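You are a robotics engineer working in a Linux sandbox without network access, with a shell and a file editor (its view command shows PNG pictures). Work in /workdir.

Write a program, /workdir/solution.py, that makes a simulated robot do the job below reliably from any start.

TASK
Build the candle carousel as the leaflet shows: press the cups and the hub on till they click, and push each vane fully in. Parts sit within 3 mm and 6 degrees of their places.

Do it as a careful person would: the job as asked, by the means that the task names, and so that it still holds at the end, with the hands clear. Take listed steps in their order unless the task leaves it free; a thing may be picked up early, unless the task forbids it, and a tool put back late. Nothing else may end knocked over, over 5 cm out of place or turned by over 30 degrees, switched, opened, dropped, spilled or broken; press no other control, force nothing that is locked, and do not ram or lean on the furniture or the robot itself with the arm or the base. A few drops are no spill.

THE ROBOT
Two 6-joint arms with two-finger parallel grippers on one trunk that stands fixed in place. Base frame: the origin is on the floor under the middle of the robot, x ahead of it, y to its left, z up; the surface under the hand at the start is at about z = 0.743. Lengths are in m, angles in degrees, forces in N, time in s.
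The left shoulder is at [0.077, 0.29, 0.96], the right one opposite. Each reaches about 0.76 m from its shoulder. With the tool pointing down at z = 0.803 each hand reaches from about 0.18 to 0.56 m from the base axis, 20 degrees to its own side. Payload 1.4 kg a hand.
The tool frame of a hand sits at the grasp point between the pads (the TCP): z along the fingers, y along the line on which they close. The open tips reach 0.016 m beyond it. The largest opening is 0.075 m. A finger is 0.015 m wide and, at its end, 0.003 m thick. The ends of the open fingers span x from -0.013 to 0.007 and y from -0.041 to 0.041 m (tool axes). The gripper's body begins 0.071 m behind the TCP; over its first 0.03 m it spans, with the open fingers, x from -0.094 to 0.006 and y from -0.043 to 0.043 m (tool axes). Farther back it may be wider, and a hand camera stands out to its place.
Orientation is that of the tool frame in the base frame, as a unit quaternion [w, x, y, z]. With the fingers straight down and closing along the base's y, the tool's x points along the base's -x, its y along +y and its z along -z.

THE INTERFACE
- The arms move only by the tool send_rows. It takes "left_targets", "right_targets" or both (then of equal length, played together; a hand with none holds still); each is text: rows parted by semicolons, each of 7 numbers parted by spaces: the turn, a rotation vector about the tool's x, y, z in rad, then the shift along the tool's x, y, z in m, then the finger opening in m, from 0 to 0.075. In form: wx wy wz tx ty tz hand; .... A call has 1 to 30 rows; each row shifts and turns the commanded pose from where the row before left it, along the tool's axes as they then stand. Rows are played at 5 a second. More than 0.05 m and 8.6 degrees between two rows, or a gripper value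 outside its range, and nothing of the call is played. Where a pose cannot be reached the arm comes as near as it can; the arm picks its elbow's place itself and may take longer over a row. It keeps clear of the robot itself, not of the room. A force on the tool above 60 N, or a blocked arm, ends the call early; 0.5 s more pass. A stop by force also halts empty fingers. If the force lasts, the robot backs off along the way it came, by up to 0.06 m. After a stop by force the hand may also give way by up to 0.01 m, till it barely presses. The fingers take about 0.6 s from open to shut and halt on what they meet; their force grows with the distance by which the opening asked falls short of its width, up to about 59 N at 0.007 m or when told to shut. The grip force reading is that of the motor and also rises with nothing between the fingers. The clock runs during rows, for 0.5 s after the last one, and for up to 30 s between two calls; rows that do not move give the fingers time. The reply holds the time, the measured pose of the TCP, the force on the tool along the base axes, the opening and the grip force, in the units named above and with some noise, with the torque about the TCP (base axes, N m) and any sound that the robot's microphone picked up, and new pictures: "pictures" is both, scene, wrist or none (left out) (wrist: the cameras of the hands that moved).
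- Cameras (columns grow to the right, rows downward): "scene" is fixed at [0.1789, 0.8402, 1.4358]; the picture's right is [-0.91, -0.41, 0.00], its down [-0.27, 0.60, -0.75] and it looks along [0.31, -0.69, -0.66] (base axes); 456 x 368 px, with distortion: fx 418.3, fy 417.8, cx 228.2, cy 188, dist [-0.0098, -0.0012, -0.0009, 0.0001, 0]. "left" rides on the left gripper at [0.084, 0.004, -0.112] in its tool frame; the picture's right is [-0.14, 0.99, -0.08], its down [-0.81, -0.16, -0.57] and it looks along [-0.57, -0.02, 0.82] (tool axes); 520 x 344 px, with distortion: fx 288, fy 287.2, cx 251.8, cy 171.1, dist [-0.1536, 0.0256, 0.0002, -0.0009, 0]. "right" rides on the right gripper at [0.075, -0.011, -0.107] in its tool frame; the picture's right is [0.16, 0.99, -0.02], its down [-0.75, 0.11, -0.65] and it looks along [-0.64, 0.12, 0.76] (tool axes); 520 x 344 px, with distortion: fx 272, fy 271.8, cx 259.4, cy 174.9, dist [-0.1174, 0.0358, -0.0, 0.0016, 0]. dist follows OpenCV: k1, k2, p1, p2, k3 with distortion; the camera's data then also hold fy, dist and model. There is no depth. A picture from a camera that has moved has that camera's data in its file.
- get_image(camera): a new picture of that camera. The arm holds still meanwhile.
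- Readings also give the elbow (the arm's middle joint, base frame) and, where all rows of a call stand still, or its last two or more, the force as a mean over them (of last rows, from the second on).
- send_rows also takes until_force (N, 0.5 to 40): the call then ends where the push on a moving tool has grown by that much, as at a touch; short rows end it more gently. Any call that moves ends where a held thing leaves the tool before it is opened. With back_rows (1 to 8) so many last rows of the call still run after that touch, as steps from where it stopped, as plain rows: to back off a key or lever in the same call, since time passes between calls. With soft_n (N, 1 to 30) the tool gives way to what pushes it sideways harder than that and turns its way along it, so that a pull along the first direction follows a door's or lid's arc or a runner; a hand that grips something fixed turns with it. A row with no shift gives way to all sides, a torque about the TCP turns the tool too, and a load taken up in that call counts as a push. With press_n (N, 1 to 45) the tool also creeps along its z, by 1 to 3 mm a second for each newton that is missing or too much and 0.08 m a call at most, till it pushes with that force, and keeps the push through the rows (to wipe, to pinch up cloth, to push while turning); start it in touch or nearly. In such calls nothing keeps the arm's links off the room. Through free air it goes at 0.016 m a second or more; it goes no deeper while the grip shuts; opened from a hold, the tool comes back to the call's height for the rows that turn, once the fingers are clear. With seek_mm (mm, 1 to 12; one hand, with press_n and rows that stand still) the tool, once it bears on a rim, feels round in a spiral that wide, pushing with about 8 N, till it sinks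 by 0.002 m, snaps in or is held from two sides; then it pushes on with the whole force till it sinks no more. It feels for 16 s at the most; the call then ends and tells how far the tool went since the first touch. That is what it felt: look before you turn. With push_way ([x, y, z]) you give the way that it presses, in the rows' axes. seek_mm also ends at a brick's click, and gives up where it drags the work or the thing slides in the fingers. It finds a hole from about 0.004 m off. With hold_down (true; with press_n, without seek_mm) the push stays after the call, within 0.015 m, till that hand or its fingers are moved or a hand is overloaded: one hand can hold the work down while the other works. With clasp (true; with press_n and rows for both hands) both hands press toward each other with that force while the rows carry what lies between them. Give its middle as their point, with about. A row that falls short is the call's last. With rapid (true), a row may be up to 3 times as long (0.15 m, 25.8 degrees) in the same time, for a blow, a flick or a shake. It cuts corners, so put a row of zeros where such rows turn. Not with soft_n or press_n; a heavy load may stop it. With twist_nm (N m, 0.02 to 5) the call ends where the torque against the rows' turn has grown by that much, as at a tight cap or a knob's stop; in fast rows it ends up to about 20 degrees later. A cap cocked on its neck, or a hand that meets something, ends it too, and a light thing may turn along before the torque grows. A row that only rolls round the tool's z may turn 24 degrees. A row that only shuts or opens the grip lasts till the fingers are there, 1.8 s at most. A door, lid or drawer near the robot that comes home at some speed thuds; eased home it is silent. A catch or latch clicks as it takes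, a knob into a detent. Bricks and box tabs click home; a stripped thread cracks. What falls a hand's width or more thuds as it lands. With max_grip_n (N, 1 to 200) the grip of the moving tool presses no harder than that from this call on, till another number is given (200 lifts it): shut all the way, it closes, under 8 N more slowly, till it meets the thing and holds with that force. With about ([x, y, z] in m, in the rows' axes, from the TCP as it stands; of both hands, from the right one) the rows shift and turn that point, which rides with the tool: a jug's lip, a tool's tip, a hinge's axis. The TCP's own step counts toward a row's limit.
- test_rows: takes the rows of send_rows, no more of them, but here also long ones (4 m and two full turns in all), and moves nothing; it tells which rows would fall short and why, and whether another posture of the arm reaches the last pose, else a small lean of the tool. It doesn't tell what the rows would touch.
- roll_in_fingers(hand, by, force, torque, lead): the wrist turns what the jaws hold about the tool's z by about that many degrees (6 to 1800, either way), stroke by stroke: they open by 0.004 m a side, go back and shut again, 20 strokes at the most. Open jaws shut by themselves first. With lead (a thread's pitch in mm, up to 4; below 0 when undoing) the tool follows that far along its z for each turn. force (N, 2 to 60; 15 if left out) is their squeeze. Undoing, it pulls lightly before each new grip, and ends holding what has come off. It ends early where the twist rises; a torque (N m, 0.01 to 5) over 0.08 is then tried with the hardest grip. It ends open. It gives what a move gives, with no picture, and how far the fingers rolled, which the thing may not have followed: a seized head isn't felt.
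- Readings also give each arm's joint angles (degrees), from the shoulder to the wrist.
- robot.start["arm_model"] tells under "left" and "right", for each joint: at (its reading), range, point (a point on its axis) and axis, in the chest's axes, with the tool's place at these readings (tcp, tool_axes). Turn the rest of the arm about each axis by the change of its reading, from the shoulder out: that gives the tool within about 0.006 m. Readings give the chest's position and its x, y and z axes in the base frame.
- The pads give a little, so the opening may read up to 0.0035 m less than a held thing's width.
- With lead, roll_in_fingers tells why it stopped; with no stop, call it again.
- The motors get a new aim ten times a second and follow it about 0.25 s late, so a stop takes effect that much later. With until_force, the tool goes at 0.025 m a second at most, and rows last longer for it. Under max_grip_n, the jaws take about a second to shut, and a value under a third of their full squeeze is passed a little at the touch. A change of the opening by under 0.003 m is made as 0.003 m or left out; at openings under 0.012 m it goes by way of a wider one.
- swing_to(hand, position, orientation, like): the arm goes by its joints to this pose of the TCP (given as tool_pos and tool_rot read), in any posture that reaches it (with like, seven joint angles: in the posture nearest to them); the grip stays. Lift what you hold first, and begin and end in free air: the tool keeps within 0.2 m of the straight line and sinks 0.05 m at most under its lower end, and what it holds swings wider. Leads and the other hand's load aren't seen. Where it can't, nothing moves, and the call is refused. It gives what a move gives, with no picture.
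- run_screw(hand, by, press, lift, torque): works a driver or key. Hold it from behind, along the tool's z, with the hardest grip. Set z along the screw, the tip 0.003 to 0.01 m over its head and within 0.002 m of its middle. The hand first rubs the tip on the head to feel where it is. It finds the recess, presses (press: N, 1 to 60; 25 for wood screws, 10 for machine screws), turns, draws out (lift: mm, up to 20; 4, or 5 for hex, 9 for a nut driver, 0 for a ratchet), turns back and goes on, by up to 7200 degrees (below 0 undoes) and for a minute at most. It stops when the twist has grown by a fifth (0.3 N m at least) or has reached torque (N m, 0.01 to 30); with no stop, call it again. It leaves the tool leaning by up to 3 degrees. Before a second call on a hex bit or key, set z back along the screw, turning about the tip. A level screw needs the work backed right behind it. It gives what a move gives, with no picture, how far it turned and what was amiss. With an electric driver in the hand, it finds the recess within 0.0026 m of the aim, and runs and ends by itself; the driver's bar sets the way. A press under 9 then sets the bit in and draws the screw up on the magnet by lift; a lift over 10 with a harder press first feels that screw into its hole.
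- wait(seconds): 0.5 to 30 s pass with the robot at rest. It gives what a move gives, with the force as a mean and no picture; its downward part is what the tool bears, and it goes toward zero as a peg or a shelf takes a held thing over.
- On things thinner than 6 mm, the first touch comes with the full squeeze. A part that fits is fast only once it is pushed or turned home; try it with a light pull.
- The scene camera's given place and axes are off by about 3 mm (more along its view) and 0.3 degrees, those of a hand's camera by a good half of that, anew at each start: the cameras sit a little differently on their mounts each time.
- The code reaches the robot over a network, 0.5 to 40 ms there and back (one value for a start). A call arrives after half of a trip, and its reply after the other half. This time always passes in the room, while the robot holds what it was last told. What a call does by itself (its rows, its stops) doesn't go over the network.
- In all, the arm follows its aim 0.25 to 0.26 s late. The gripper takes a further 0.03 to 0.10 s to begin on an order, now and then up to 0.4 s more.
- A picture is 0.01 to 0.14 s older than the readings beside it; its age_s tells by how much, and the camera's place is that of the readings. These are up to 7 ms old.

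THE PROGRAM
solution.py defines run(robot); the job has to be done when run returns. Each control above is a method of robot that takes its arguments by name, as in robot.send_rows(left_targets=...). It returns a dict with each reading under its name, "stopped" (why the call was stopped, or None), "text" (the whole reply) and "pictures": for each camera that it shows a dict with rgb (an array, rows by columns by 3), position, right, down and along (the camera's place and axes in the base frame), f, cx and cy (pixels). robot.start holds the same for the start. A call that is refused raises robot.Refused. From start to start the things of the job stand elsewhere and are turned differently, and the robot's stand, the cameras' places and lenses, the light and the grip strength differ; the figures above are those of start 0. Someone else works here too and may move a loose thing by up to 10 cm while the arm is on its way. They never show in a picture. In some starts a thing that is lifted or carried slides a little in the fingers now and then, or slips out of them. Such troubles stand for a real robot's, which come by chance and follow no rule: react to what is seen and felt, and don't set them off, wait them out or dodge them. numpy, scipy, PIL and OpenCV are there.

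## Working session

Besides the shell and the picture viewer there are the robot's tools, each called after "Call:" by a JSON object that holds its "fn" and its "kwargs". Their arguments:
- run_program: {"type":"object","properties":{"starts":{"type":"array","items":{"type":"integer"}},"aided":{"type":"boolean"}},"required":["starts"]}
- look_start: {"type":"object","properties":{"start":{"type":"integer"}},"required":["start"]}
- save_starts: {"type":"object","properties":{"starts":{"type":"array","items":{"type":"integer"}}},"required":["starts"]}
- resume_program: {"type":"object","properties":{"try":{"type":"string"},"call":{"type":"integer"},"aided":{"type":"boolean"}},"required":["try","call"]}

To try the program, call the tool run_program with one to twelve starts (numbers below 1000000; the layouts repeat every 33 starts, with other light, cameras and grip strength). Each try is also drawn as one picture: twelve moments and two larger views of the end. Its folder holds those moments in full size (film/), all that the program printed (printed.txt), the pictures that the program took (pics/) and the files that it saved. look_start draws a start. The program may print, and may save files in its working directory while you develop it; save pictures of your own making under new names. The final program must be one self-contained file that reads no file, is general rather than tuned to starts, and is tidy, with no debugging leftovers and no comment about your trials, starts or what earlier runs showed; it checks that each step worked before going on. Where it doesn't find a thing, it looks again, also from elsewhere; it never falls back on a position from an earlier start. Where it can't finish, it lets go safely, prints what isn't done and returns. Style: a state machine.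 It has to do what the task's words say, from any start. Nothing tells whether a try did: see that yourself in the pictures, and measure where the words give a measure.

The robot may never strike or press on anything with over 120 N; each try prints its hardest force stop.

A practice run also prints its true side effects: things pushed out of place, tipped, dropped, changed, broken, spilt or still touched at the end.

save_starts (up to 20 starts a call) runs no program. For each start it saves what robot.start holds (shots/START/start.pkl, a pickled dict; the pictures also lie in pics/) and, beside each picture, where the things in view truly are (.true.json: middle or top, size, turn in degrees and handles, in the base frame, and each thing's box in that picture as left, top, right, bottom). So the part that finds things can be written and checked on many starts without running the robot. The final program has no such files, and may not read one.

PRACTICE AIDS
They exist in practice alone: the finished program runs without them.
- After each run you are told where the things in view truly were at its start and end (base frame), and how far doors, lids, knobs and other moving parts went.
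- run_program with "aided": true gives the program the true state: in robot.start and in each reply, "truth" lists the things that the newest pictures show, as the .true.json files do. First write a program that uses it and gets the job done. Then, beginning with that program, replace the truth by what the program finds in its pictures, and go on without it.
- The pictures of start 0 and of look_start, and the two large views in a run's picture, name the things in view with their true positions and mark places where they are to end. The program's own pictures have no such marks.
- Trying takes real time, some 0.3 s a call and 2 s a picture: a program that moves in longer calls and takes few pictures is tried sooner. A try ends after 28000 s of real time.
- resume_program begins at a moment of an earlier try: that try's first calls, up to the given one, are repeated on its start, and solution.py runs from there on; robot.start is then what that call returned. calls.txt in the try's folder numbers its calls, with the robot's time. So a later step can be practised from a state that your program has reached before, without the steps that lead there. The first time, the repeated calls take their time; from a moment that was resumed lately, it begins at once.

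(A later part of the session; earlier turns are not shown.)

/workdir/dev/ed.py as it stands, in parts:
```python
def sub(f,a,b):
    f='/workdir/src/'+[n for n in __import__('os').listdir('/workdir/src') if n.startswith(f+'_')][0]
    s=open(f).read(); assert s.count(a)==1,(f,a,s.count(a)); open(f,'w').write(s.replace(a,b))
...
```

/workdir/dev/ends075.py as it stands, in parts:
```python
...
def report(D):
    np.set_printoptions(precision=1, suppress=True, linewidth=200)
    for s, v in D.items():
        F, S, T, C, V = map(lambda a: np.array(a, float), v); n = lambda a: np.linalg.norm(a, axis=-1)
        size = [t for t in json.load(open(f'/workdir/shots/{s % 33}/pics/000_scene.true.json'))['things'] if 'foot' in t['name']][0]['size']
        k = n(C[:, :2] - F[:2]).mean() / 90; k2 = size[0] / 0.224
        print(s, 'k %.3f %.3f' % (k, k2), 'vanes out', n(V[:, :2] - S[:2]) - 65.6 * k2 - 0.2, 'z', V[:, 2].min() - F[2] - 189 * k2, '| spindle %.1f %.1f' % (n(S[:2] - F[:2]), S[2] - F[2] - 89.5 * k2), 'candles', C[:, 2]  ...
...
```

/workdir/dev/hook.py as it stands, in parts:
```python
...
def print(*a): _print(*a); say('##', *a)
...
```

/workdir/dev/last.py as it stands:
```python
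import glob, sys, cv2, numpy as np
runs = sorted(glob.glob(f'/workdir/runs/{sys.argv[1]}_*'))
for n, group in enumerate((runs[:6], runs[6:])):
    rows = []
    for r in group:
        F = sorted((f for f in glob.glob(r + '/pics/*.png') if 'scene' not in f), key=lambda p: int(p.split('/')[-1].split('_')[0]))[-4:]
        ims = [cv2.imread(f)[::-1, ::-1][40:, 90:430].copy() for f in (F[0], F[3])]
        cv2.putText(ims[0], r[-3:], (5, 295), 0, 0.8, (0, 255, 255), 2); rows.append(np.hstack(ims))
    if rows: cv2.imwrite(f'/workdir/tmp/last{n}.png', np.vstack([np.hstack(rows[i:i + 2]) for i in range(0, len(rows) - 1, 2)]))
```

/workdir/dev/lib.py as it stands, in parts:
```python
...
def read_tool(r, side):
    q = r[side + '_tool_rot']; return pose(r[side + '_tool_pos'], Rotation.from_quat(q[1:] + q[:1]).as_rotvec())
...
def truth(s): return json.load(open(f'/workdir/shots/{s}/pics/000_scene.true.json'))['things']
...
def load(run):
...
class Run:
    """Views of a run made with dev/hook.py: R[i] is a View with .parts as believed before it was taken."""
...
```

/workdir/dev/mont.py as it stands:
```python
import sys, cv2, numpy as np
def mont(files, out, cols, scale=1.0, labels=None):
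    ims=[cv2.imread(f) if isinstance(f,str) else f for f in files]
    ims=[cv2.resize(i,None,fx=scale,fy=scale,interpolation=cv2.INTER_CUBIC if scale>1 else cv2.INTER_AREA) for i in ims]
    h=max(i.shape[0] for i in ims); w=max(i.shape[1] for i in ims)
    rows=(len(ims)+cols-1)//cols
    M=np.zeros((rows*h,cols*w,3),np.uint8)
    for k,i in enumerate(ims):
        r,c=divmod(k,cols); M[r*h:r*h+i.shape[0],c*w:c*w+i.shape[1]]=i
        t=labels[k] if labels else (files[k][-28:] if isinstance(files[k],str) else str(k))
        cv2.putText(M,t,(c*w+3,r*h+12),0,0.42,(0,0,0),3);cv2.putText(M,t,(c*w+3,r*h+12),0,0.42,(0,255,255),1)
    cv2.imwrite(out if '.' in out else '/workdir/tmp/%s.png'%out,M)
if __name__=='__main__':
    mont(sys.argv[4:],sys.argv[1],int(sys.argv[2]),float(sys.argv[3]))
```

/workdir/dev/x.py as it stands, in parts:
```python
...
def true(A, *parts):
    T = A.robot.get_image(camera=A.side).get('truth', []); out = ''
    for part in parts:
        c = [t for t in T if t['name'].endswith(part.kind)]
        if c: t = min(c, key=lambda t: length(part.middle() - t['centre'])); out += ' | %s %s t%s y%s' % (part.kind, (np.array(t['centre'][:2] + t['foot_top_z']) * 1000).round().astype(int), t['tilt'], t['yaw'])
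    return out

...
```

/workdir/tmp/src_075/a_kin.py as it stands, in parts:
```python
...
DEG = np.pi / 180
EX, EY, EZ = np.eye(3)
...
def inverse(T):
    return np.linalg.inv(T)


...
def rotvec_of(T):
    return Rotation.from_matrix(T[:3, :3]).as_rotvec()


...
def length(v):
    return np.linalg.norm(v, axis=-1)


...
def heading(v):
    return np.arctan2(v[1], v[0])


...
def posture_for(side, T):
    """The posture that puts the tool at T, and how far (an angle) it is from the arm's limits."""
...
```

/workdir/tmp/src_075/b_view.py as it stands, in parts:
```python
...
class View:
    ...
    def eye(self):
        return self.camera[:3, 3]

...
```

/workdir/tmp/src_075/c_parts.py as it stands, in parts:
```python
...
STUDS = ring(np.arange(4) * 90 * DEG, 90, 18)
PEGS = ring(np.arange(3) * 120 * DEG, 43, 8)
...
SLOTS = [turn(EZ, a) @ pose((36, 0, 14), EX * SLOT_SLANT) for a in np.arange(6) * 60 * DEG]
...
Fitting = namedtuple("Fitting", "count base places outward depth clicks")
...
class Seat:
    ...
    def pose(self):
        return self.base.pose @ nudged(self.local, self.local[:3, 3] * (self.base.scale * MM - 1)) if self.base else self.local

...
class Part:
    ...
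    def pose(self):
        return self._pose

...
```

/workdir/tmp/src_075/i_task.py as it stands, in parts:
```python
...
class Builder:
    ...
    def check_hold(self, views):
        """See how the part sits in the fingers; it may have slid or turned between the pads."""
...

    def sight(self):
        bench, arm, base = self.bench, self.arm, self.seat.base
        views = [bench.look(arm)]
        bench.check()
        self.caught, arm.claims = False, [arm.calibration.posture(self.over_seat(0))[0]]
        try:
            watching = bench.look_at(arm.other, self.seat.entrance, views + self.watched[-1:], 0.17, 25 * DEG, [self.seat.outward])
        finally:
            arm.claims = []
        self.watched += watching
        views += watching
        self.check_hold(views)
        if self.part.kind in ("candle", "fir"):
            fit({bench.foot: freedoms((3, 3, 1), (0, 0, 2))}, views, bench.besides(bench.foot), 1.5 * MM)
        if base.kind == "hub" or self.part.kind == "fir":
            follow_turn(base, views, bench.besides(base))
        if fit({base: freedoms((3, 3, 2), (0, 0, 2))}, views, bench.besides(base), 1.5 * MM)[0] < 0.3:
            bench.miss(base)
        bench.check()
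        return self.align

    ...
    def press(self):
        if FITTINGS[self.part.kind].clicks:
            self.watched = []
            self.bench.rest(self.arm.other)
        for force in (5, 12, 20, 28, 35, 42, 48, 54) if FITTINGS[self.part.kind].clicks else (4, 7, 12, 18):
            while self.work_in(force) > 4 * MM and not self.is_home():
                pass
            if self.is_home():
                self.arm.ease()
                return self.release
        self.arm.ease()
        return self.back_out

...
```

View /workdir/tmp/last0.png

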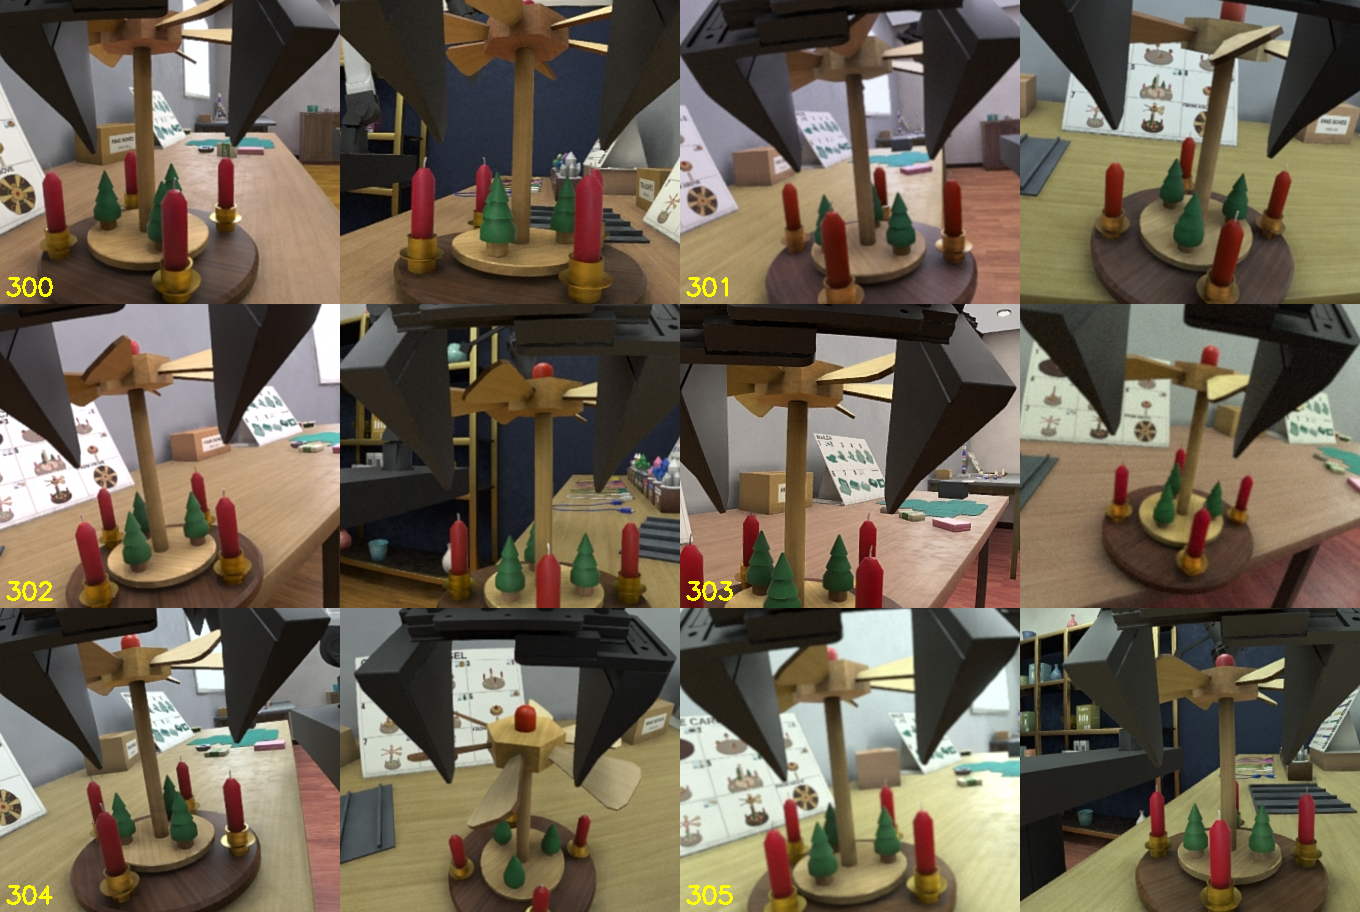

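View /workdir/tmp/last1.png

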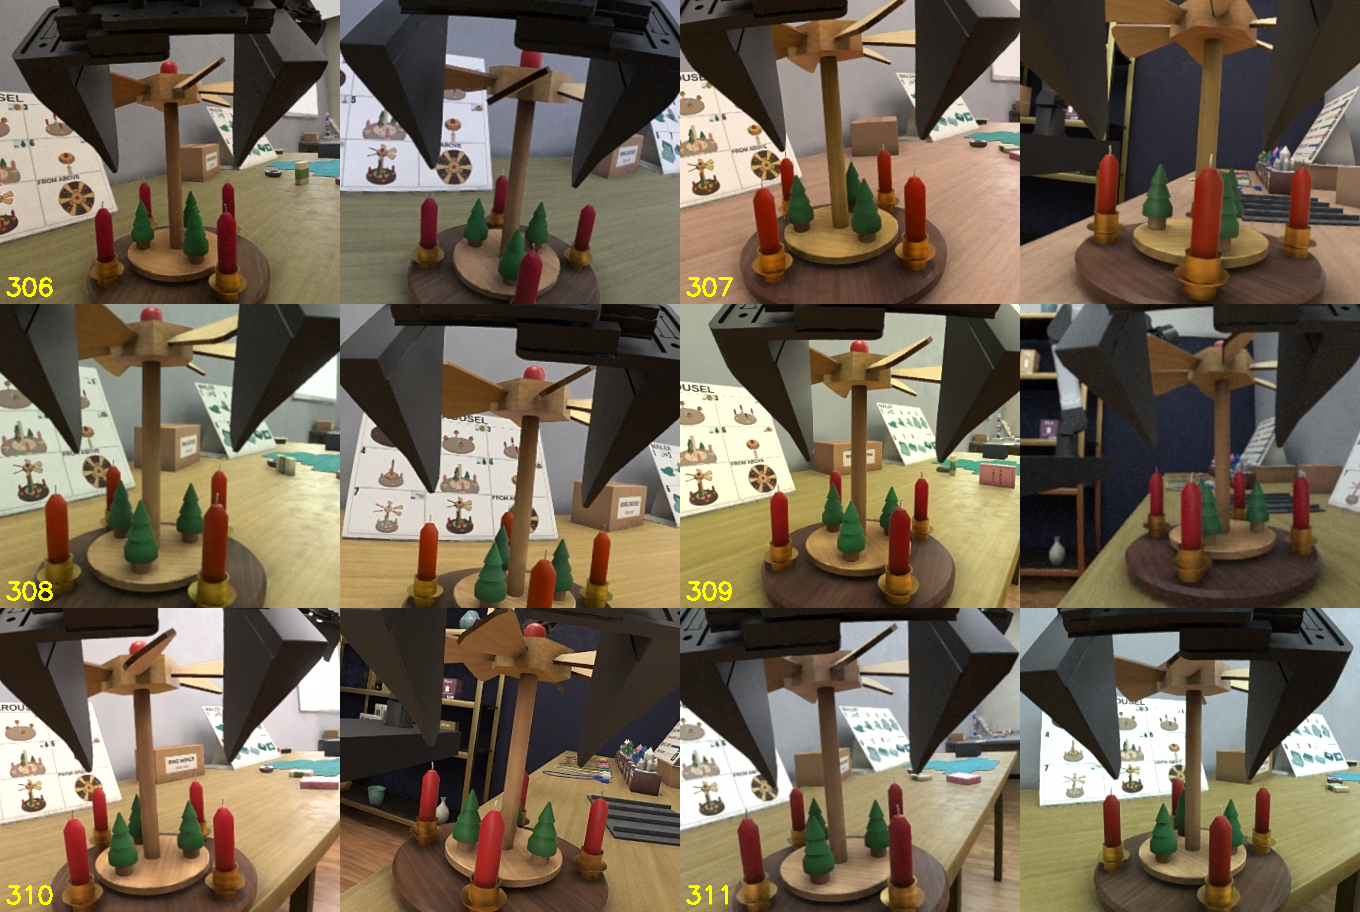

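```bash
cd /workdir
cd dev; cat > _t.py <<'E'
from lib import *
import os
for d in sorted(glob.glob('/workdir/runs/06[3678]_start*')):
    R = Run(d.split('/')[-1]); s = int(d.split('start')[1]); k = [t for t in truth(s % 33) if 'foot' in t['name']][0]['size'][0] / 0.224
    hist = {}
    for i, m in enumerate(R.meta):
        T = m['truth']; T = T.get('things') if isinstance(T, dict) else T
        F = [t for t in T or [] if 'foot' in t['name']]
        if not F: continue
        f = np.array(F[0]['centre']) * 1000; yaw = F[0].get('yaw', F[0].get('turn'))
        for t in T:
            p = np.array(t['centre']) * 1000 - f
            if t['name'] == 'red candle' and abs(length(p[:2]) - 90 * k) < 5 and 20 < p[2] < 29 * k + 8:
                key = int(round((heading(p) / DEG - yaw - 45) / 90)) % 4; h = hist.setdefault(key, []); z = round(p[2] - 29 * k, 1)
                if not h or h[-1][1] != z: h.append((i, z))
    print(d[-12:], ' | '.join(' '.join('%d:%.1f' % x for x in (h if len(h) < 5 else h[:2] + h[-2:])) for h in hist.values()))
E
python - <<'E'
import json; print(json.load(open('/workdir/shots/3/pics/000_scene.true.json'))['things'][0])
E
OMP_NUM_THREADS=1 timeout 300 python _t.py
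```

```text
{'name': 'carousel foot', 'centre': [0.467, -0.024, 0.785], 'size': [0.235, 0.235, 0.078], 'yaw': -101.0, 'tilt': 0, 'foot_top_z': [0.746, 0.824], 'box': [194, 133, 274, 191]}
063_start120 108:-0.7 | 120:-0.7 | 132:0.3 | 144:-0.7
063_start121 110:-0.4 | 132:-0.4 | 144:-0.4 | 167:-0.4
063_start123 
063_start126 111:-0.7 | 123:-0.7 | 135:-0.7 | 147:-0.7
063_start152 103:0.6 | 115:0.6 | 127:0.6 | 139:0.6
063_start155 92:-0.3 | 106:-0.3 | 118:-0.3 | 130:-0.3
063_start157 107:-0.2 | 119:-0.2 | 131:-0.2 | 143:-0.2
063_start170 
066_start132 92:0.4 | 104:-0.6 | 116:0.4 | 128:0.4
066_start133 110:0.9 | 122:0.9 | 134:0.9 | 146:0.9
066_start134 96:-0.4 | 108:-0.4 | 120:-0.4 | 132:-0.4
066_start135 87:-0.4 | 99:-0.4 | 111:-0.4 | 123:0.6 283:-0.4
067_start127 103:-0.1 | 115:-0.1 | 127:-0.1 | 139:-0.1
067_start129 108:-0.0 | 124:1.0 | 136:-0.0 | 148:-0.0
067_start130 106:0.3 | 118:0.3 | 130:0.3 | 142:0.3
067_start136 124:0.2 210:-0.8 214:0.2 | 136:0.2 | 148:0.2 234:-0.8 | 160:0.2
067_start139 94:-0.4 | 106:-0.4 | 118:-0.4 | 130:-0.4
067_start140 102:0.5 126:-0.5 | 114:0.5 126:-0.5 | 126:-0.5 | 138:0.5 196:-0.5
067_start141 92:0.4 | 104:0.4 | 116:0.4 | 130:0.4
067_start142 94:0.7 | 108:0.7 | 120:0.7 | 132:0.7
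067_start143 89:0.4 | 101:0.4 | 115:0.4 | 127:0.4
067_start145 94:0.5 | 106:0.5 | 118:-0.5 | 132:0.5
067_start146 105:-0.3 | 117:-0.3 | 129:-0.3 | 141:0.7
067_start185 103:1.6 | 115:0.6 | 127:0.6 | 139:0.6
068_start203 117:-0.2 | 129:-0.2 | 141:-0.2 | 153:-0.2
068_start204 106:0.6 | 118:0.6 | 130:0.6 | 142:0.6
068_start205 94:-0.4 | 106:-0.4 | 118:-0.4 | 130:0.6
068_start211 98:-0.5 | 110:-0.5 | 122:-0.5 | 134:-0.5
068_start212 105:-0.3 | 119:0.7 | 131:-0.3 | 143:-0.3
068_start218 101:0.6 | 113:0.6 | 125:0.6 | 137:0.6
068_start221 99:-0.3 | 111:-0.3 | 123:-0.3 | 142:-0.3
068_start223 96:-0.2 | 108:-0.2 | 120:-0.2 | 134:-0.2
068_start224 120:0.7 | 132:0.7 | 144:0.7 | 156:0.7
068_start227 113:-0.1 | 125:-0.1 | 137:-0.1 | 149:-0.1
068_start228 116:-0.0 | 128:-0.0 | 140:-0.0 | 152:-0.0
068_start230 87:0.1 | 99:0.1 | 111:0.1 | 123:0.1
```

```bash
cd /workdir; grep -n "swing_to" runs/075_start310/calls.txt | head -30 | tr '\n' ';'; echo; ls runs/075_start310/pics | sed -n '1,6p'; cat runs/075_start310/pics/005_*.json | head -c 900; echo; awk '{ if ($4=="get_image") n++; if ($4=="swing_to") print $1, n }' runs/075_start310/calls.txt | tr '\n' ';'
```

```text
1:1 0.8 s swing_to;3:3 5.3 s swing_to;531:531 704.6 s swing_to;532:532 705.4 s swing_to;540:540 718.4 s swing_to;541:541 719.2 s swing_to;549:549 732.9 s swing_to;550:550 733.6 s swing_to;558:558 746.4 s swing_to;559:559 747.2 s swing_to;765:765 1005.7 s swing_to;766:766 1006.5 s swing_to;
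000_left.json
000_left.png
000_right.json
000_right.png
000_scene.json
000_scene.png

1 ;3 ;531 114;532 114;540 116;541 116;549 118;550 118;558 120;559 120;765 165;766 165;cat: 'runs/075_start310/pics/005_*.json': No such file or directory
```

```bash
cd /workdir; sed -n '520,562p' runs/075_start310/calls.txt | tr '\n' ';'; cd dev; cat > _t.py <<'E'
from lib import *
r = '/workdir/runs/075_start310'
F = sorted((f for f in glob.glob(r + '/pics/*.png') if 'scene' not in f), key=lambda p: int(p.split('/')[-1].split('_')[0]))[2:]
print([f.split('/')[-1] for f in F[110:126]])
def cam(f):
    J = json.load(open(f[:-3] + 'json')); T = np.eye(4); T[:3] = np.c_[J['right'], J['down'], J['along'], J['position']]; return T
print(list(json.load(open(F[112][:-3] + 'json'))))
ims = []
for f in F[110:116]:
    print(f[-14:], cam(f)[:3, 3] * 1000, cam(f)[:3, 2]); ims.append(cv2.imread(f)[::-1, ::-1])
cv2.imwrite('/workdir/tmp/a.png', np.vstack([np.hstack(ims[:3]), np.hstack(ims[3:])]))
E
OMP_NUM_THREADS=1 timeout 100 python _t.py
```

```text
520 686.7 s send_rows;521 688.5 s send_rows;522 689.2 s send_rows;523 689.3 s get_image;524 695.8 s send_rows;525 696.5 s send_rows;526 696.5 s get_image;527 700.9 s send_rows;528 701.7 s send_rows;529 701.7 s get_image;530 703.8 s send_rows;531 704.6 s swing_to;532 705.4 s swing_to;533 708.7 s send_rows;534 709.5 s send_rows;535 709.5 s get_image;536 715.2 s send_rows;537 715.9 s send_rows;538 716.0 s get_image;539 717.6 s send_rows;540 718.4 s swing_to;541 719.2 s swing_to;542 721.9 s send_rows;543 722.7 s send_rows;544 722.7 s get_image;545 729.3 s send_rows;546 730.0 s send_rows;547 730.1 s get_image;548 732.1 s send_rows;549 732.9 s swing_to;550 733.6 s swing_to;551 736.6 s send_rows;552 737.3 s send_rows;553 737.4 s get_image;554 743.1 s send_rows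;555 743.9 s send_rows;556 743.9 s get_image;557 745.6 s send_rows;558 746.4 s swing_to;559 747.2 s swing_to;560 747.9 s send_rows;561 748.7 s send_rows;562 748.7 s get_image;['563_left.png', '571_left.png', '574_left.png', '577_right.png', '583_left.png', '587_right.png', '593_left.png', '596_right.png', '602_left.png', '605_right.png', '611_left.png', '617_left.png', '626_left.png', '629_left.png', '632_left.png', '635_left.png']
['position', 'right', 'down', 'along', 'f', 'cx', 'cy', 'fy', 'dist', 'model', 'age_s']
s/563_left.png [245.3 193.8 866.1] [ 0.78 -0.54 -0.33]
s/571_left.png [254.2 190.2 938.5] [ 0.78 -0.54 -0.32]
s/574_left.png [482.2 -64.1 960.4] [-0.71 -0.21 -0.68]
/577_right.png [ 200.2 -306.6  919.2] [ 0.68  0.74 -0.03]
s/583_left.png [527.5 -47.8 954.9] [-0.77 -0.28 -0.58]
/587_right.png [ 414.3 -346.2  847.6] [-0.    0.99  0.15]
```

View /workdir/tmp/a.png

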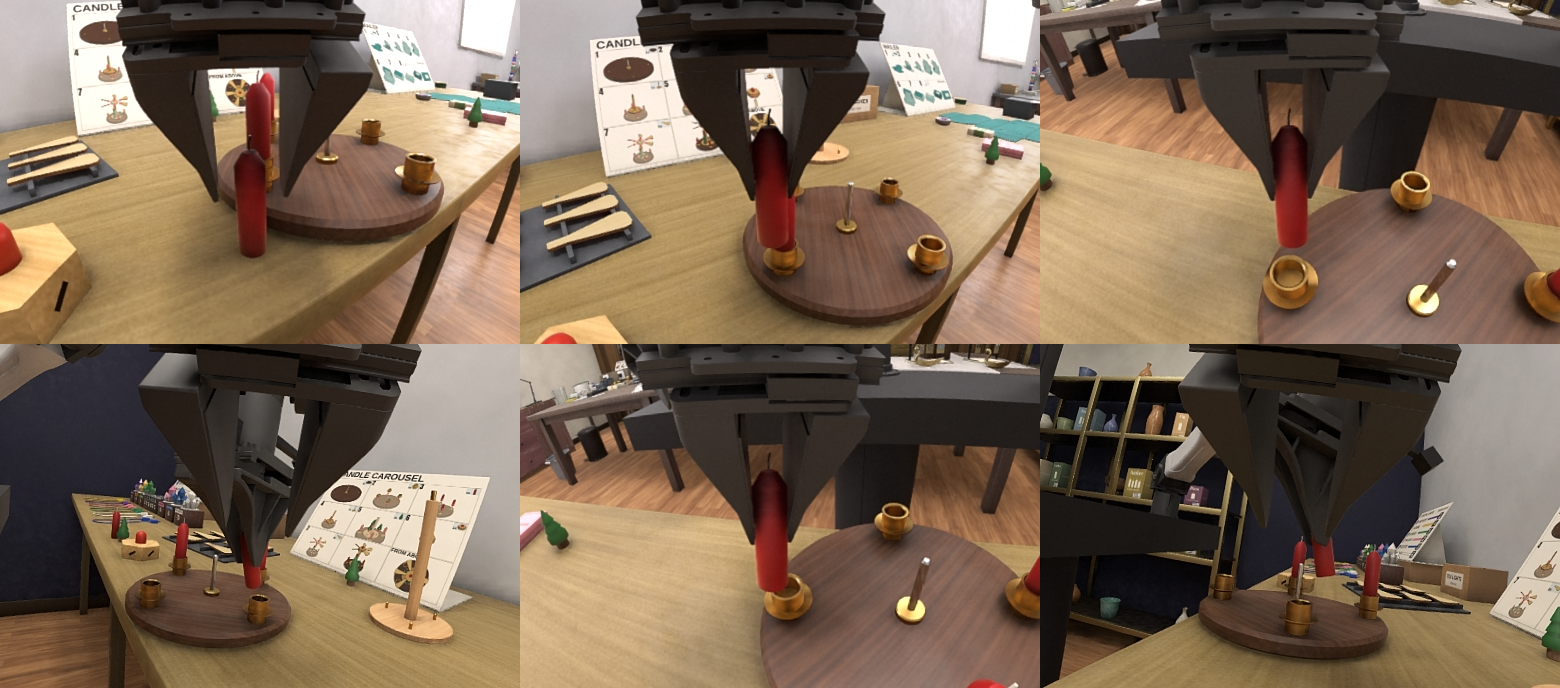

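Call:
{"fn": "save_starts", "kwargs": {"starts": [310]}}

```text
shots/310: start.pkl, pics/000_scene.true.json, pics/000_right.true.json, pics/000_left.true.json
```

```bash
cd /workdir/dev; cat > _t.py <<'E'
from lib import *
r = '/workdir/runs/075_start310'
F = sorted((f for f in glob.glob(r + '/pics/*.png') if 'scene' not in f), key=lambda p: int(p.split('/')[-1].split('_')[0]))[2:]
def cam(f):
    J = json.load(open(f[:-3] + 'json')); T = np.eye(4); T[:3] = np.c_[J['right'], J['down'], J['along'], J['position']]; return T
S = pickle.load(open('/workdir/shots/310/start.pkl', 'rb')); M = inverse(read_tool(S, 'left')) @ cam(r + '/pics/000_left.png')
for f in F[110:130]:
    if 'left' in f:
        T = cam(f) @ inverse(M); q, m = posture_for('left', T); print(f[-14:], T[:3, 3] * 1000, T[:3, 2], q / DEG, m / DEG)
E
OMP_NUM_THREADS=1 timeout 100 python _t.py; sed -n 168,222p ../src/a_kin.py
```

```text
s/563_left.png [355.41 124.36 813.76] [ 0.45 -0.25 -0.86] [-31.05  12.38  45.44   1.25   1.29  -2.44] 34.55964769986078
s/571_left.png [364.68 120.51 887.28] [ 0.46 -0.25 -0.85] [-30.77   3.9   35.25  19.42   1.14  -2.19] 44.75150427068648
s/574_left.png [389.32 -98.49 861.  ] [-0.1  -0.13 -0.99] [-52.09  56.58 -42.73  73.64  -9.12 107.82] 9.95430521161203
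s/583_left.png [425.69 -91.99 869.05] [-0.19 -0.23 -0.95] [-45.74  66.22 -63.08  84.85 -17.5  113.98] 0.6979636358409045
s/593_left.png [437.3  -90.49 869.23] [-0.21 -0.28 -0.94] [-43.82  67.39 -65.08  84.87 -20.2  116.61] 0.22190808174782445
s/602_left.png [437.09 -89.56 872.73] [-0.23 -0.31 -0.92] [-43.03  66.79 -64.48  85.03 -22.43 117.61] 0.35818746967836246
s/611_left.png [435.   -91.14 861.72] [-0.24 -0.31 -0.92] [-43.19  67.16 -62.7   83.51 -22.83 117.48] 0.5155799080984799
s/617_left.png [478.09 184.42 829.46] [ 0.49 -0.11 -0.87] [-15.79  26.91  19.4   13.79   1.43  -2.1 ] 60.60374765057469
s/626_left.png [460.9  189.2  837.15] [ 0.5  -0.12 -0.85] [-15.7   21.94  25.4   11.39   1.    -1.41] 54.60358976160575
s/629_left.png [472.74 129.97 867.7 ] [ 0.19  0.62 -0.76] [ -31.75   49.61  -27.71   79.88   38.83 -112.44] 5.558382732597107
s/632_left.png [454.33 182.03 891.36] [ 0.36 -0.08 -0.93] [-16.91  22.59   8.    37.55   1.55  -3.46] 50.453874464887186
s/635_left.png [459.59 191.31 838.67] [ 0.5  -0.11 -0.86] [-15.59  21.55  25.47  11.95   1.53  -2.28] 54.531113511975605
s/638_left.png [469.33 186.67 813.96] [ 0.5  -0.11 -0.86] [-15.85  26.61  24.66   7.65   1.58  -2.38] 55.34248630265053
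s/647_left.png [479.68 186.02 886.24] [ 0.5  -0.11 -0.86] [-15.54  20.75  14.45  23.68   1.42  -1.95] 64.32112912721252
s/650_left.png [315.69 -16.04 880.59] [ 0.3  -0.42 -0.85] [-50.49  15.49  23.01  20.3   -2.16   3.24] 49.507895389796325
class Calibration:
    """How an arm's true pose differs from the one that its motors tell.

    The rows of values: joint offsets; sag for each N m of gravity; play that gravity takes up; play
    that the last motion takes up; shift and tilt of the arm's base; shift and tilt of its camera.
    """

    UNITS = np.array([[DEG] * 6] * 4 + [[MM] * 3 + [DEG] * 3] * 2)
    USUAL = UNITS * [(0, 0.45, 0.25, 0, 0, 0), (0, 0.035, 0.05, 0.3, 0.4, 0.4), (0, 0, 0, 0.25, 0.09, 0.05),
                     (0.125, 0.02, 0.01, 0.01, 0.035, 0.025), (1.3, 0, -3.1, 0, -1.1, 0), (0, 0, 0, 0, 0, 0)]
    SPREAD = UNITS * [(0.4, 0.6, 0.7, 4, 3, 4), (0.001, 0.02, 0.025, 0.1, 0.2, 0.1), (0.001, 0.001, 0.001, 0.1, 0.06, 0.08),
                      (0.04, 0.02, 0.015, 0.02, 0.025, 0.025), (1.5, 1.5, 2, 0.12, 0.25, 0.35), (2, 2, 2, 0.2, 0.2, 0.2)]
    HOME = np.array([0, 3, 14, 73, 0, 0]) * DEG

    def __init__(self, side):
        self.side = side
        self.adopt(self.USUAL)

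    def adopt(self, values):
        """The readings are about right with the arm at home: the joints make up for what their offsets do there."""
        self.values = values
        drift = tool_at(self.side, [self.HOME, self.HOME + values[0]])[:, :3, 3]
        centre, self.make_up = shoulder(self.side), drift[0] - drift[1] + 4.7 * MM * EX
        self.base = pose(centre + drift[0] - drift[1] + values[4, :3], values[4, 3:]) @ pose(-centre)

    def shortfall(self, angles):
        """The shift that is not made up for when the arm is stretched, since the elbow gives only so much."""
        base, lift, elbow = np.asarray(angles).T[:3]
        bend = elbow + ELBOW_CROOK
        out, up = (UPPER_ARM * share(lift) + FOREARM * share(lift + bend) for share in (np.sin, np.cos))
        need = abs(ring(base, out, up) @ self.make_up) / (UPPER_ARM * FOREARM * np.maximum(np.sin(bend), 0.01))
        return pose(np.multiply.outer(1 / np.maximum(need / (8.3 * DEG), 1) - 1, self.make_up))

    def _causes(self, angles, play):
        torques = gravity_torques(self.side, angles)
        return np.array([np.ones(6), torques, np.tanh(torques / 0.05), -play * np.ones(6)])

    def correction(self, angles, play):
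        """The motion that takes the hand from where it is read to where it truly is."""
        bent = angles + (self._causes(angles, play) * self.values[:4]).sum(0)
        read, true = tool_at(self.side, [angles, bent])
        return self.shortfall(bent) @ self.base @ true @ inverse(read)

    def mount(self):
        return pose(self.values[5, :3], self.values[5, 3:])

    def posture(self, T):
        """The true posture for a true pose of the tool, and how far it is from the arm's limits."""
        true, margin = posture_for(self.side, inverse(self.base) @ T)
        for _ in range(3):
            true, margin = posture_for(self.side, inverse(self.shortfall(true) @ self.base) @ T)
        return true, np.minimum(margin, joint_margin(true - self.values[0]))

    def frames(self, postures):
        return (self.shortfall(postures) @ self.base)[..., None, :, :] @ link_frames(self.side, postures)
```

```bash
cd /workdir; grep -n -B3 -A12 "^FITTINGS" src/c_parts.py; grep -n "Fitting" src/*.py
```

```text
95-
96-
97-Fitting = namedtuple("Fitting", "count base places outward depth clicks")
98:FITTINGS = {
99-    "cup": Fitting(4, "foot", pose(STUDS), EZ, 7, True),
100-    "candle": Fitting(4, "cup", [pose(14 * EZ)], EZ, 14, False),
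101-    "spindle": Fitting(1, "foot", [pose(24 * EZ)], EZ, 50, False),
102-    "fir": Fitting(3, "spindle", pose(PEGS), EZ, 8, False),
103-    "hub": Fitting(1, "spindle", [pose(190 * EZ)], EZ, 14, True),
104-    "vane": Fitting(6, "hub", SLOTS @ pose(-20.4 * EX), EX, 20.4, False),
105-}
106-
107-
108-class Seat:
109-    """The place for a part on another one, or (with no base) on the table."""
110-
src/c_parts.py:97:Fitting = namedtuple("Fitting", "count base places outward depth clicks")
src/c_parts.py:99:    "cup": Fitting(4, "foot", pose(STUDS), EZ, 7, True),
src/c_parts.py:100:    "candle": Fitting(4, "cup", [pose(14 * EZ)], EZ, 14, False),
src/c_parts.py:101:    "spindle": Fitting(1, "foot", [pose(24 * EZ)], EZ, 50, False),
src/c_parts.py:102:    "fir": Fitting(3, "spindle", pose(PEGS), EZ, 8, False),
src/c_parts.py:103:    "hub": Fitting(1, "spindle", [pose(190 * EZ)], EZ, 14, True),
src/c_parts.py:104:    "vane": Fitting(6, "hub", SLOTS @ pose(-20.4 * EX), EX, 20.4, False),
src/i_task.py:242:    # Fitting it
```

```bash
cd /workdir/dev; cat > _t.py <<'E'
import glob, re, numpy as np
rows = []
for d in sorted(glob.glob('/workdir/runs/06[678]_start*')):
    kind = None
    for l in open(d + '/dev.txt'):
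        if 'JOB' in l: kind = l.split('JOB')[1].split()[2]
        if l.startswith('  sight'):
            a, b = re.findall(r'\[([^\]]*)\]', l); r = np.array(b.split(), float); p = np.array(a.split(), float)
            rows.append((round(float(np.hypot(*r[:2])), 1), kind, d[-12:], l.split()[2], r, p))
print(len(rows))
for r in sorted(rows, key=lambda r: -r[0])[:16]: print(*r)
E
python _t.py
```

```text
544
34.0 vane 068_start228 c1668 [ 0.  34.  49.6] [ 19.6  47.  -36.3]
12.3 candle 068_start211 c557 [-10.2  -6.9  -0.9] [ 13.  -15.2  33.7]
8.2 vane 067_start143 c1536 [-0.8 -8.2 -1.1] [55.7  0.9 -8.7]
8.2 vane 067_start143 c1584 [ 3.1 -7.6 -6.5] [45.8  4.3 -4.4]
6.9 vane 068_start211 c1268 [-6.9 -0.8 -0. ] [52.1 -5.9 -2. ]
6.7 vane 067_start143 c1566 [ 0.6 -6.7 -4.1] [46.  -1.1 -2.4]
6.3 vane 067_start139 c949 [ 6.2 -1.1  3.8] [49.8 -3.6 -0.5]
5.6 vane 068_start223 c1285 [-3.9  4.  -4.5] [50.7 -0.1  4.7]
4.3 vane 068_start211 c1300 [ 2.7 -3.3 -1.5] [47.6 -0.6  1.1]
3.8 vane 066_start135 c1209 [ 0.7 -3.7 -1.2] [49.5  0.9 -2.7]
3.7 vane 067_start139 c1437 [ 0.1 -3.7 -0.5] [48.8 -3.6  0.1]
3.4 vane 066_start135 c966 [ 0.7 -3.3  0.5] [50.9 -0.5 -5.3]
3.4 candle 067_start129 c632 [ 1.  -3.3 -0.7] [ 3.1  1.3 45.7]
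3.4 candle 067_start141 c499 [ 2.9  1.7 -1.1] [-0.9  2.1 44.3]
3.4 spindle 068_start223 c632 [-1.6  3.   2. ] [-12.   -5.8  68.1]
3.2 spindle 067_start136 c774 [-2.6  1.9  0.7] [ -8.9 -12.3  74.1]
```

```bash
cd /workdir/dev; cat > _e.py <<'E'
from ed import *
sub('c', '''Fitting = namedtuple("Fitting", "count base places outward depth clicks")
FITTINGS = {
    "cup": Fitting(4, "foot", pose(STUDS), EZ, 7, True),
    "candle": Fitting(4, "cup", [pose(14 * EZ)], EZ, 14, False),
    "spindle": Fitting(1, "foot", [pose(24 * EZ)], EZ, 50, False),
    "fir": Fitting(3, "spindle", pose(PEGS), EZ, 8, False),
    "hub": Fitting(1, "spindle", [pose(190 * EZ)], EZ, 14, True),
    "vane": Fitting(6, "hub", SLOTS @ pose(-20.4 * EX), EX, 20.4, False),
}''', '''Fitting = namedtuple("Fitting", "count base places outward depth clicks forces")
CLICK_FORCES = (5, 12, 20, 28, 35, 42, 48, 54)
FITTINGS = {
    "cup": Fitting(4, "foot", pose(STUDS), EZ, 7, True, CLICK_FORCES),
    "candle": Fitting(4, "cup", [pose(14 * EZ)], EZ, 14, False, (7, 12, 18)),
    "spindle": Fitting(1, "foot", [pose(24 * EZ)], EZ, 50, False, (4, 7, 12, 18)),
    "fir": Fitting(3, "spindle", pose(PEGS), EZ, 8, False, (4, 7, 12, 18)),
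    "hub": Fitting(1, "spindle", [pose(190 * EZ)], EZ, 14, True, CLICK_FORCES),
    "vane": Fitting(6, "hub", SLOTS @ pose(-20.4 * EX), EX, 20.4, False, ()),
}''')
sub('i', "for force in (5, 12, 20, 28, 35, 42, 48, 54) if FITTINGS[self.part.kind].clicks else (4, 7, 12, 18):", "for force in FITTINGS[self.part.kind].forces:")
sub('i', '''    def sight(self):
        bench, arm, base = self.bench, self.arm, self.seat.base
''', '''    def sight(self):
        """Look at the part and its seat with both hands. If it sits in the fingers otherwise than was thought, the hand's pose is chosen anew."""
        bench, arm, base, hold = self.bench, self.arm, self.seat.base, self.arm.hold
''')
sub('i', '''        self.check_hold(views)
        if self.part.kind in ("candle", "fir"):''', '''        self.check_hold(views)
        if length(rotvec_of(arm.hold @ inverse(hold))) > 11 * DEG:
            self.misses, self.watched = self.misses + 1, []
            return self.carry
        if self.part.kind in ("candle", "fir"):''')
E
python _e.py; cd ..; grep -n "watched" src/*.py; sed -n '/^def freedoms/,/^def likeness/p' src/c_parts.py
```

```text
src/i_task.py:19:        self.seat, self.spin, self.watched, self.caught = None, None, [], False
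src/i_task.py:100:        self.seat, self.misses, self.watched = self.job.goal if self.job.manner == "carry" else None, 0, []
src/i_task.py:259:            watching = bench.look_at(arm.other, self.seat.entrance, views + self.watched[-1:], 0.17, 25 * DEG, [self.seat.outward])
src/i_task.py:262:        self.watched += watching
src/i_task.py:266:            self.misses, self.watched = self.misses + 1, []
src/i_task.py:280:        views = [arm.look()] + ([arm.other.look()] if self.watched else [])
src/i_task.py:374:            self.watched = []
def freedoms(shift, tilt=(0, 0, 0), growth=0.0, axes=np.eye(3)):
    """The ways in which a pose is in doubt (mm and degrees along the axes), as columns."""
    doubt = np.diag(np.r_[np.multiply(shift, MM), np.multiply(tilt, DEG), growth])
    doubt[:6] = np.kron(np.eye(2), axes) @ doubt[:6]
    return doubt[:, doubt.any(0)]


def best_shift(profiles, rates, weights, reach):
    """A search for the change of pose that brings most of an outline onto edges."""
    random = np.random.default_rng(0)
    centres, rows = np.zeros((1, rates.shape[1])), np.arange(len(profiles))
    for spread, blur in ((1.3, 3.0), (0.5, 2.0), (0.2, 1.5), (0.08, 1.0)):
        soft = np.pad(ndimage.gaussian_filter1d(profiles, blur, axis=1) - profiles.mean(1, keepdims=True), ((0, 0), (1, 1)))
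        tries = np.r_[centres, centres[random.integers(len(centres), size=400)] + spread * random.standard_normal((400, rates.shape[1]))]
        index = np.clip(np.round(2 * (tries @ rates.T + reach)).astype(int) + 1, 0, soft.shape[1] - 1)
        merit = soft[rows, index] @ weights / weights.sum() - 0.002 * (tries ** 2).sum(1)
        centres = tries[np.argsort(-merit)[:8]]
    return centres[0]


def fit(doubts, views, others=(), slack=0.7 * MM):
    """Move the parts, each within its freedoms, till their outlines lie on the pictures' edges.

    Each camera may be off by slack. Fitted cups count with the foot. For each part, gives the share of its outline that found an edge.
    """
    if not views:
        return [0.0] * len(doubts)
    parts, starts = list(doubts), np.cumsum([0] + [ways.shape[1] for ways in doubts.values()])
    state = np.zeros(starts[-1] + 6 * len(views))
    origins = [(part.pose, part.scale, part.middle()) for part in parts]
    cameras, views = [view.camera for view in views], [copy.copy(view) for view in views]
    members = [(i, part, member) for i, part in enumerate(parts) for member in part.family() if member is part or member.kind == "cup"]
    for stage in range(3):
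        rates, lines, weights, owners = [], [], [], []
        for (i, part, member), (j, view) in itertools.product(members, enumerate(views)):
            points, pixels, normals, numbers = outline_of(member, view, [*parts, *others])
            pull = ((view.project(points[:, None] + np.eye(3) * 1e-5) - pixels[:, None]) * normals[:, None]).sum(2) / 1e-5
            rate = np.zeros((len(points), len(state)))
            twist = np.c_[pull, np.cross(points - part.middle(), pull), ((points - part.place) * pull).sum(1)]
            rate[:, starts[i]:starts[i + 1]] = twist @ doubts[part]
            rate[:, starts[-1] + 6 * j:starts[-1] + 6 * j + 6] = -slack * np.c_[pull, 3 * np.cross(points - view.eye, pull)]
            rates.append(rate)
            lines.append((member, view, pixels, normals, numbers))
            weights.append(np.array([piece.weight for piece in SHAPES[member.kind]])[numbers])
            owners.append(np.full(len(points), i))
        rates, weights, owners = (np.concatenate(column) for column in (rates, weights, owners))
        if len(rates) < 8:
            return [0.0] * len(parts)
        reach = 4 if stage else int(np.clip(3 * np.percentile(length(rates), 90), 4, 45))
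        profiles = np.concatenate([edge_profiles(*line, reach) for line in lines])
        steps, rows, change = np.arange(-2 * reach, 2 * reach + 1) / 2, np.arange(len(rates)), np.zeros(len(state))
        for i in range(len(parts) if stage == 0 else 0):
            mine = np.flatnonzero(owners == i)
            mine, columns = mine[::len(mine) // 700 + 1], slice(starts[i], starts[i + 1])
            if len(mine) >= 8:
                change[columns] = best_shift(profiles[mine], rates[mine, columns], weights[mine], reach)
        peaks = profiles * (profiles >= ndimage.maximum_filter1d(profiles, 3, axis=1))
        for width in ((2.5, 2.0, 1.5), (2.0, 1.5, 1.2), (1.2, 1.0))[stage]:
            now = rates @ change
            best = (peaks ** 2 * np.exp(-0.5 * ((steps - now[:, None]) / width) ** 2))[:, 1:-1].argmax(1) + 1
            before, here, after = (profiles[rows, best + k] for k in (-1, 0, 1))
            edge = steps[best] + np.clip(0.25 * (after - before) / np.maximum(2 * here - before - after, 1e-6), -0.25, 0.25)
            match = np.clip(2.5 * peaks[rows, best] - 0.3, 0, 1) / (1 + ((edge - now) / width) ** 4)
            firm = rates.T * (2 * weights * match)
            change = np.linalg.solve(firm @ rates + np.eye(len(state)), firm @ edge - state)
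        state += change
        for i, (part, (first, scale, middle)) in enumerate(zip(parts, origins)):
            twist = doubts[part] @ state[starts[i]:starts[i + 1]]
            part.pose, part.scale = pose(middle + twist[:3], twist[3:6]) @ pose(-middle) @ first, scale * (1 + twist[6])
        for view, camera, twist in zip(views, cameras, slack * state[starts[-1]:].reshape(-1, 6)):
            view.camera = nudged(camera, twist[:3], 3 * twist[3:])
    return [(weights * match)[owners == i].sum() / (weights[owners == i].sum() + 5) for i in range(len(parts))]
```

```bash
cd /workdir; sed -i 's/            self.misses, self.watched = self.misses + 1, \[\]/            self.misses += 1/' src/i_task.py; sed -i 's/Look at the part and its seat with both hands. If it sits in the fingers otherwise than was thought, the hand.s pose is chosen anew./Look at the part and its seat with both hands. If it has turned in the fingers, the hand'"'"'s pose is chosen anew./' src/i_task.py; sed -n 252,276p src/i_task.py; cat src/*.py dev/hook.py > solution.py; python -m py_compile solution.py; rm -rf tmp/src_076; cp -r src tmp/src_076
```

```text
    def sight(self):
        """Look at the part and its seat with both hands. If it has turned in the fingers, the hand's pose is chosen anew."""
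        bench, arm, base, hold = self.bench, self.arm, self.seat.base, self.arm.hold
        views = [bench.look(arm)]
        bench.check()
        self.caught, arm.claims = False, [arm.calibration.posture(self.over_seat(0))[0]]
        try:
            watching = bench.look_at(arm.other, self.seat.entrance, views + self.watched[-1:], 0.17, 25 * DEG, [self.seat.outward])
        finally:
            arm.claims = []
        self.watched += watching
        views += watching
        self.check_hold(views)
        if length(rotvec_of(arm.hold @ inverse(hold))) > 11 * DEG:
            self.misses += 1
            return self.carry
        if self.part.kind in ("candle", "fir"):
            fit({bench.foot: freedoms((3, 3, 1), (0, 0, 2))}, views, bench.besides(bench.foot), 1.5 * MM)
        if base.kind == "hub" or self.part.kind == "fir":
            follow_turn(base, views, bench.besides(base))
        if fit({base: freedoms((3, 3, 2), (0, 0, 2))}, views, bench.besides(base), 1.5 * MM)[0] < 0.3:
            bench.miss(base)
        bench.check()
        return self.align
```

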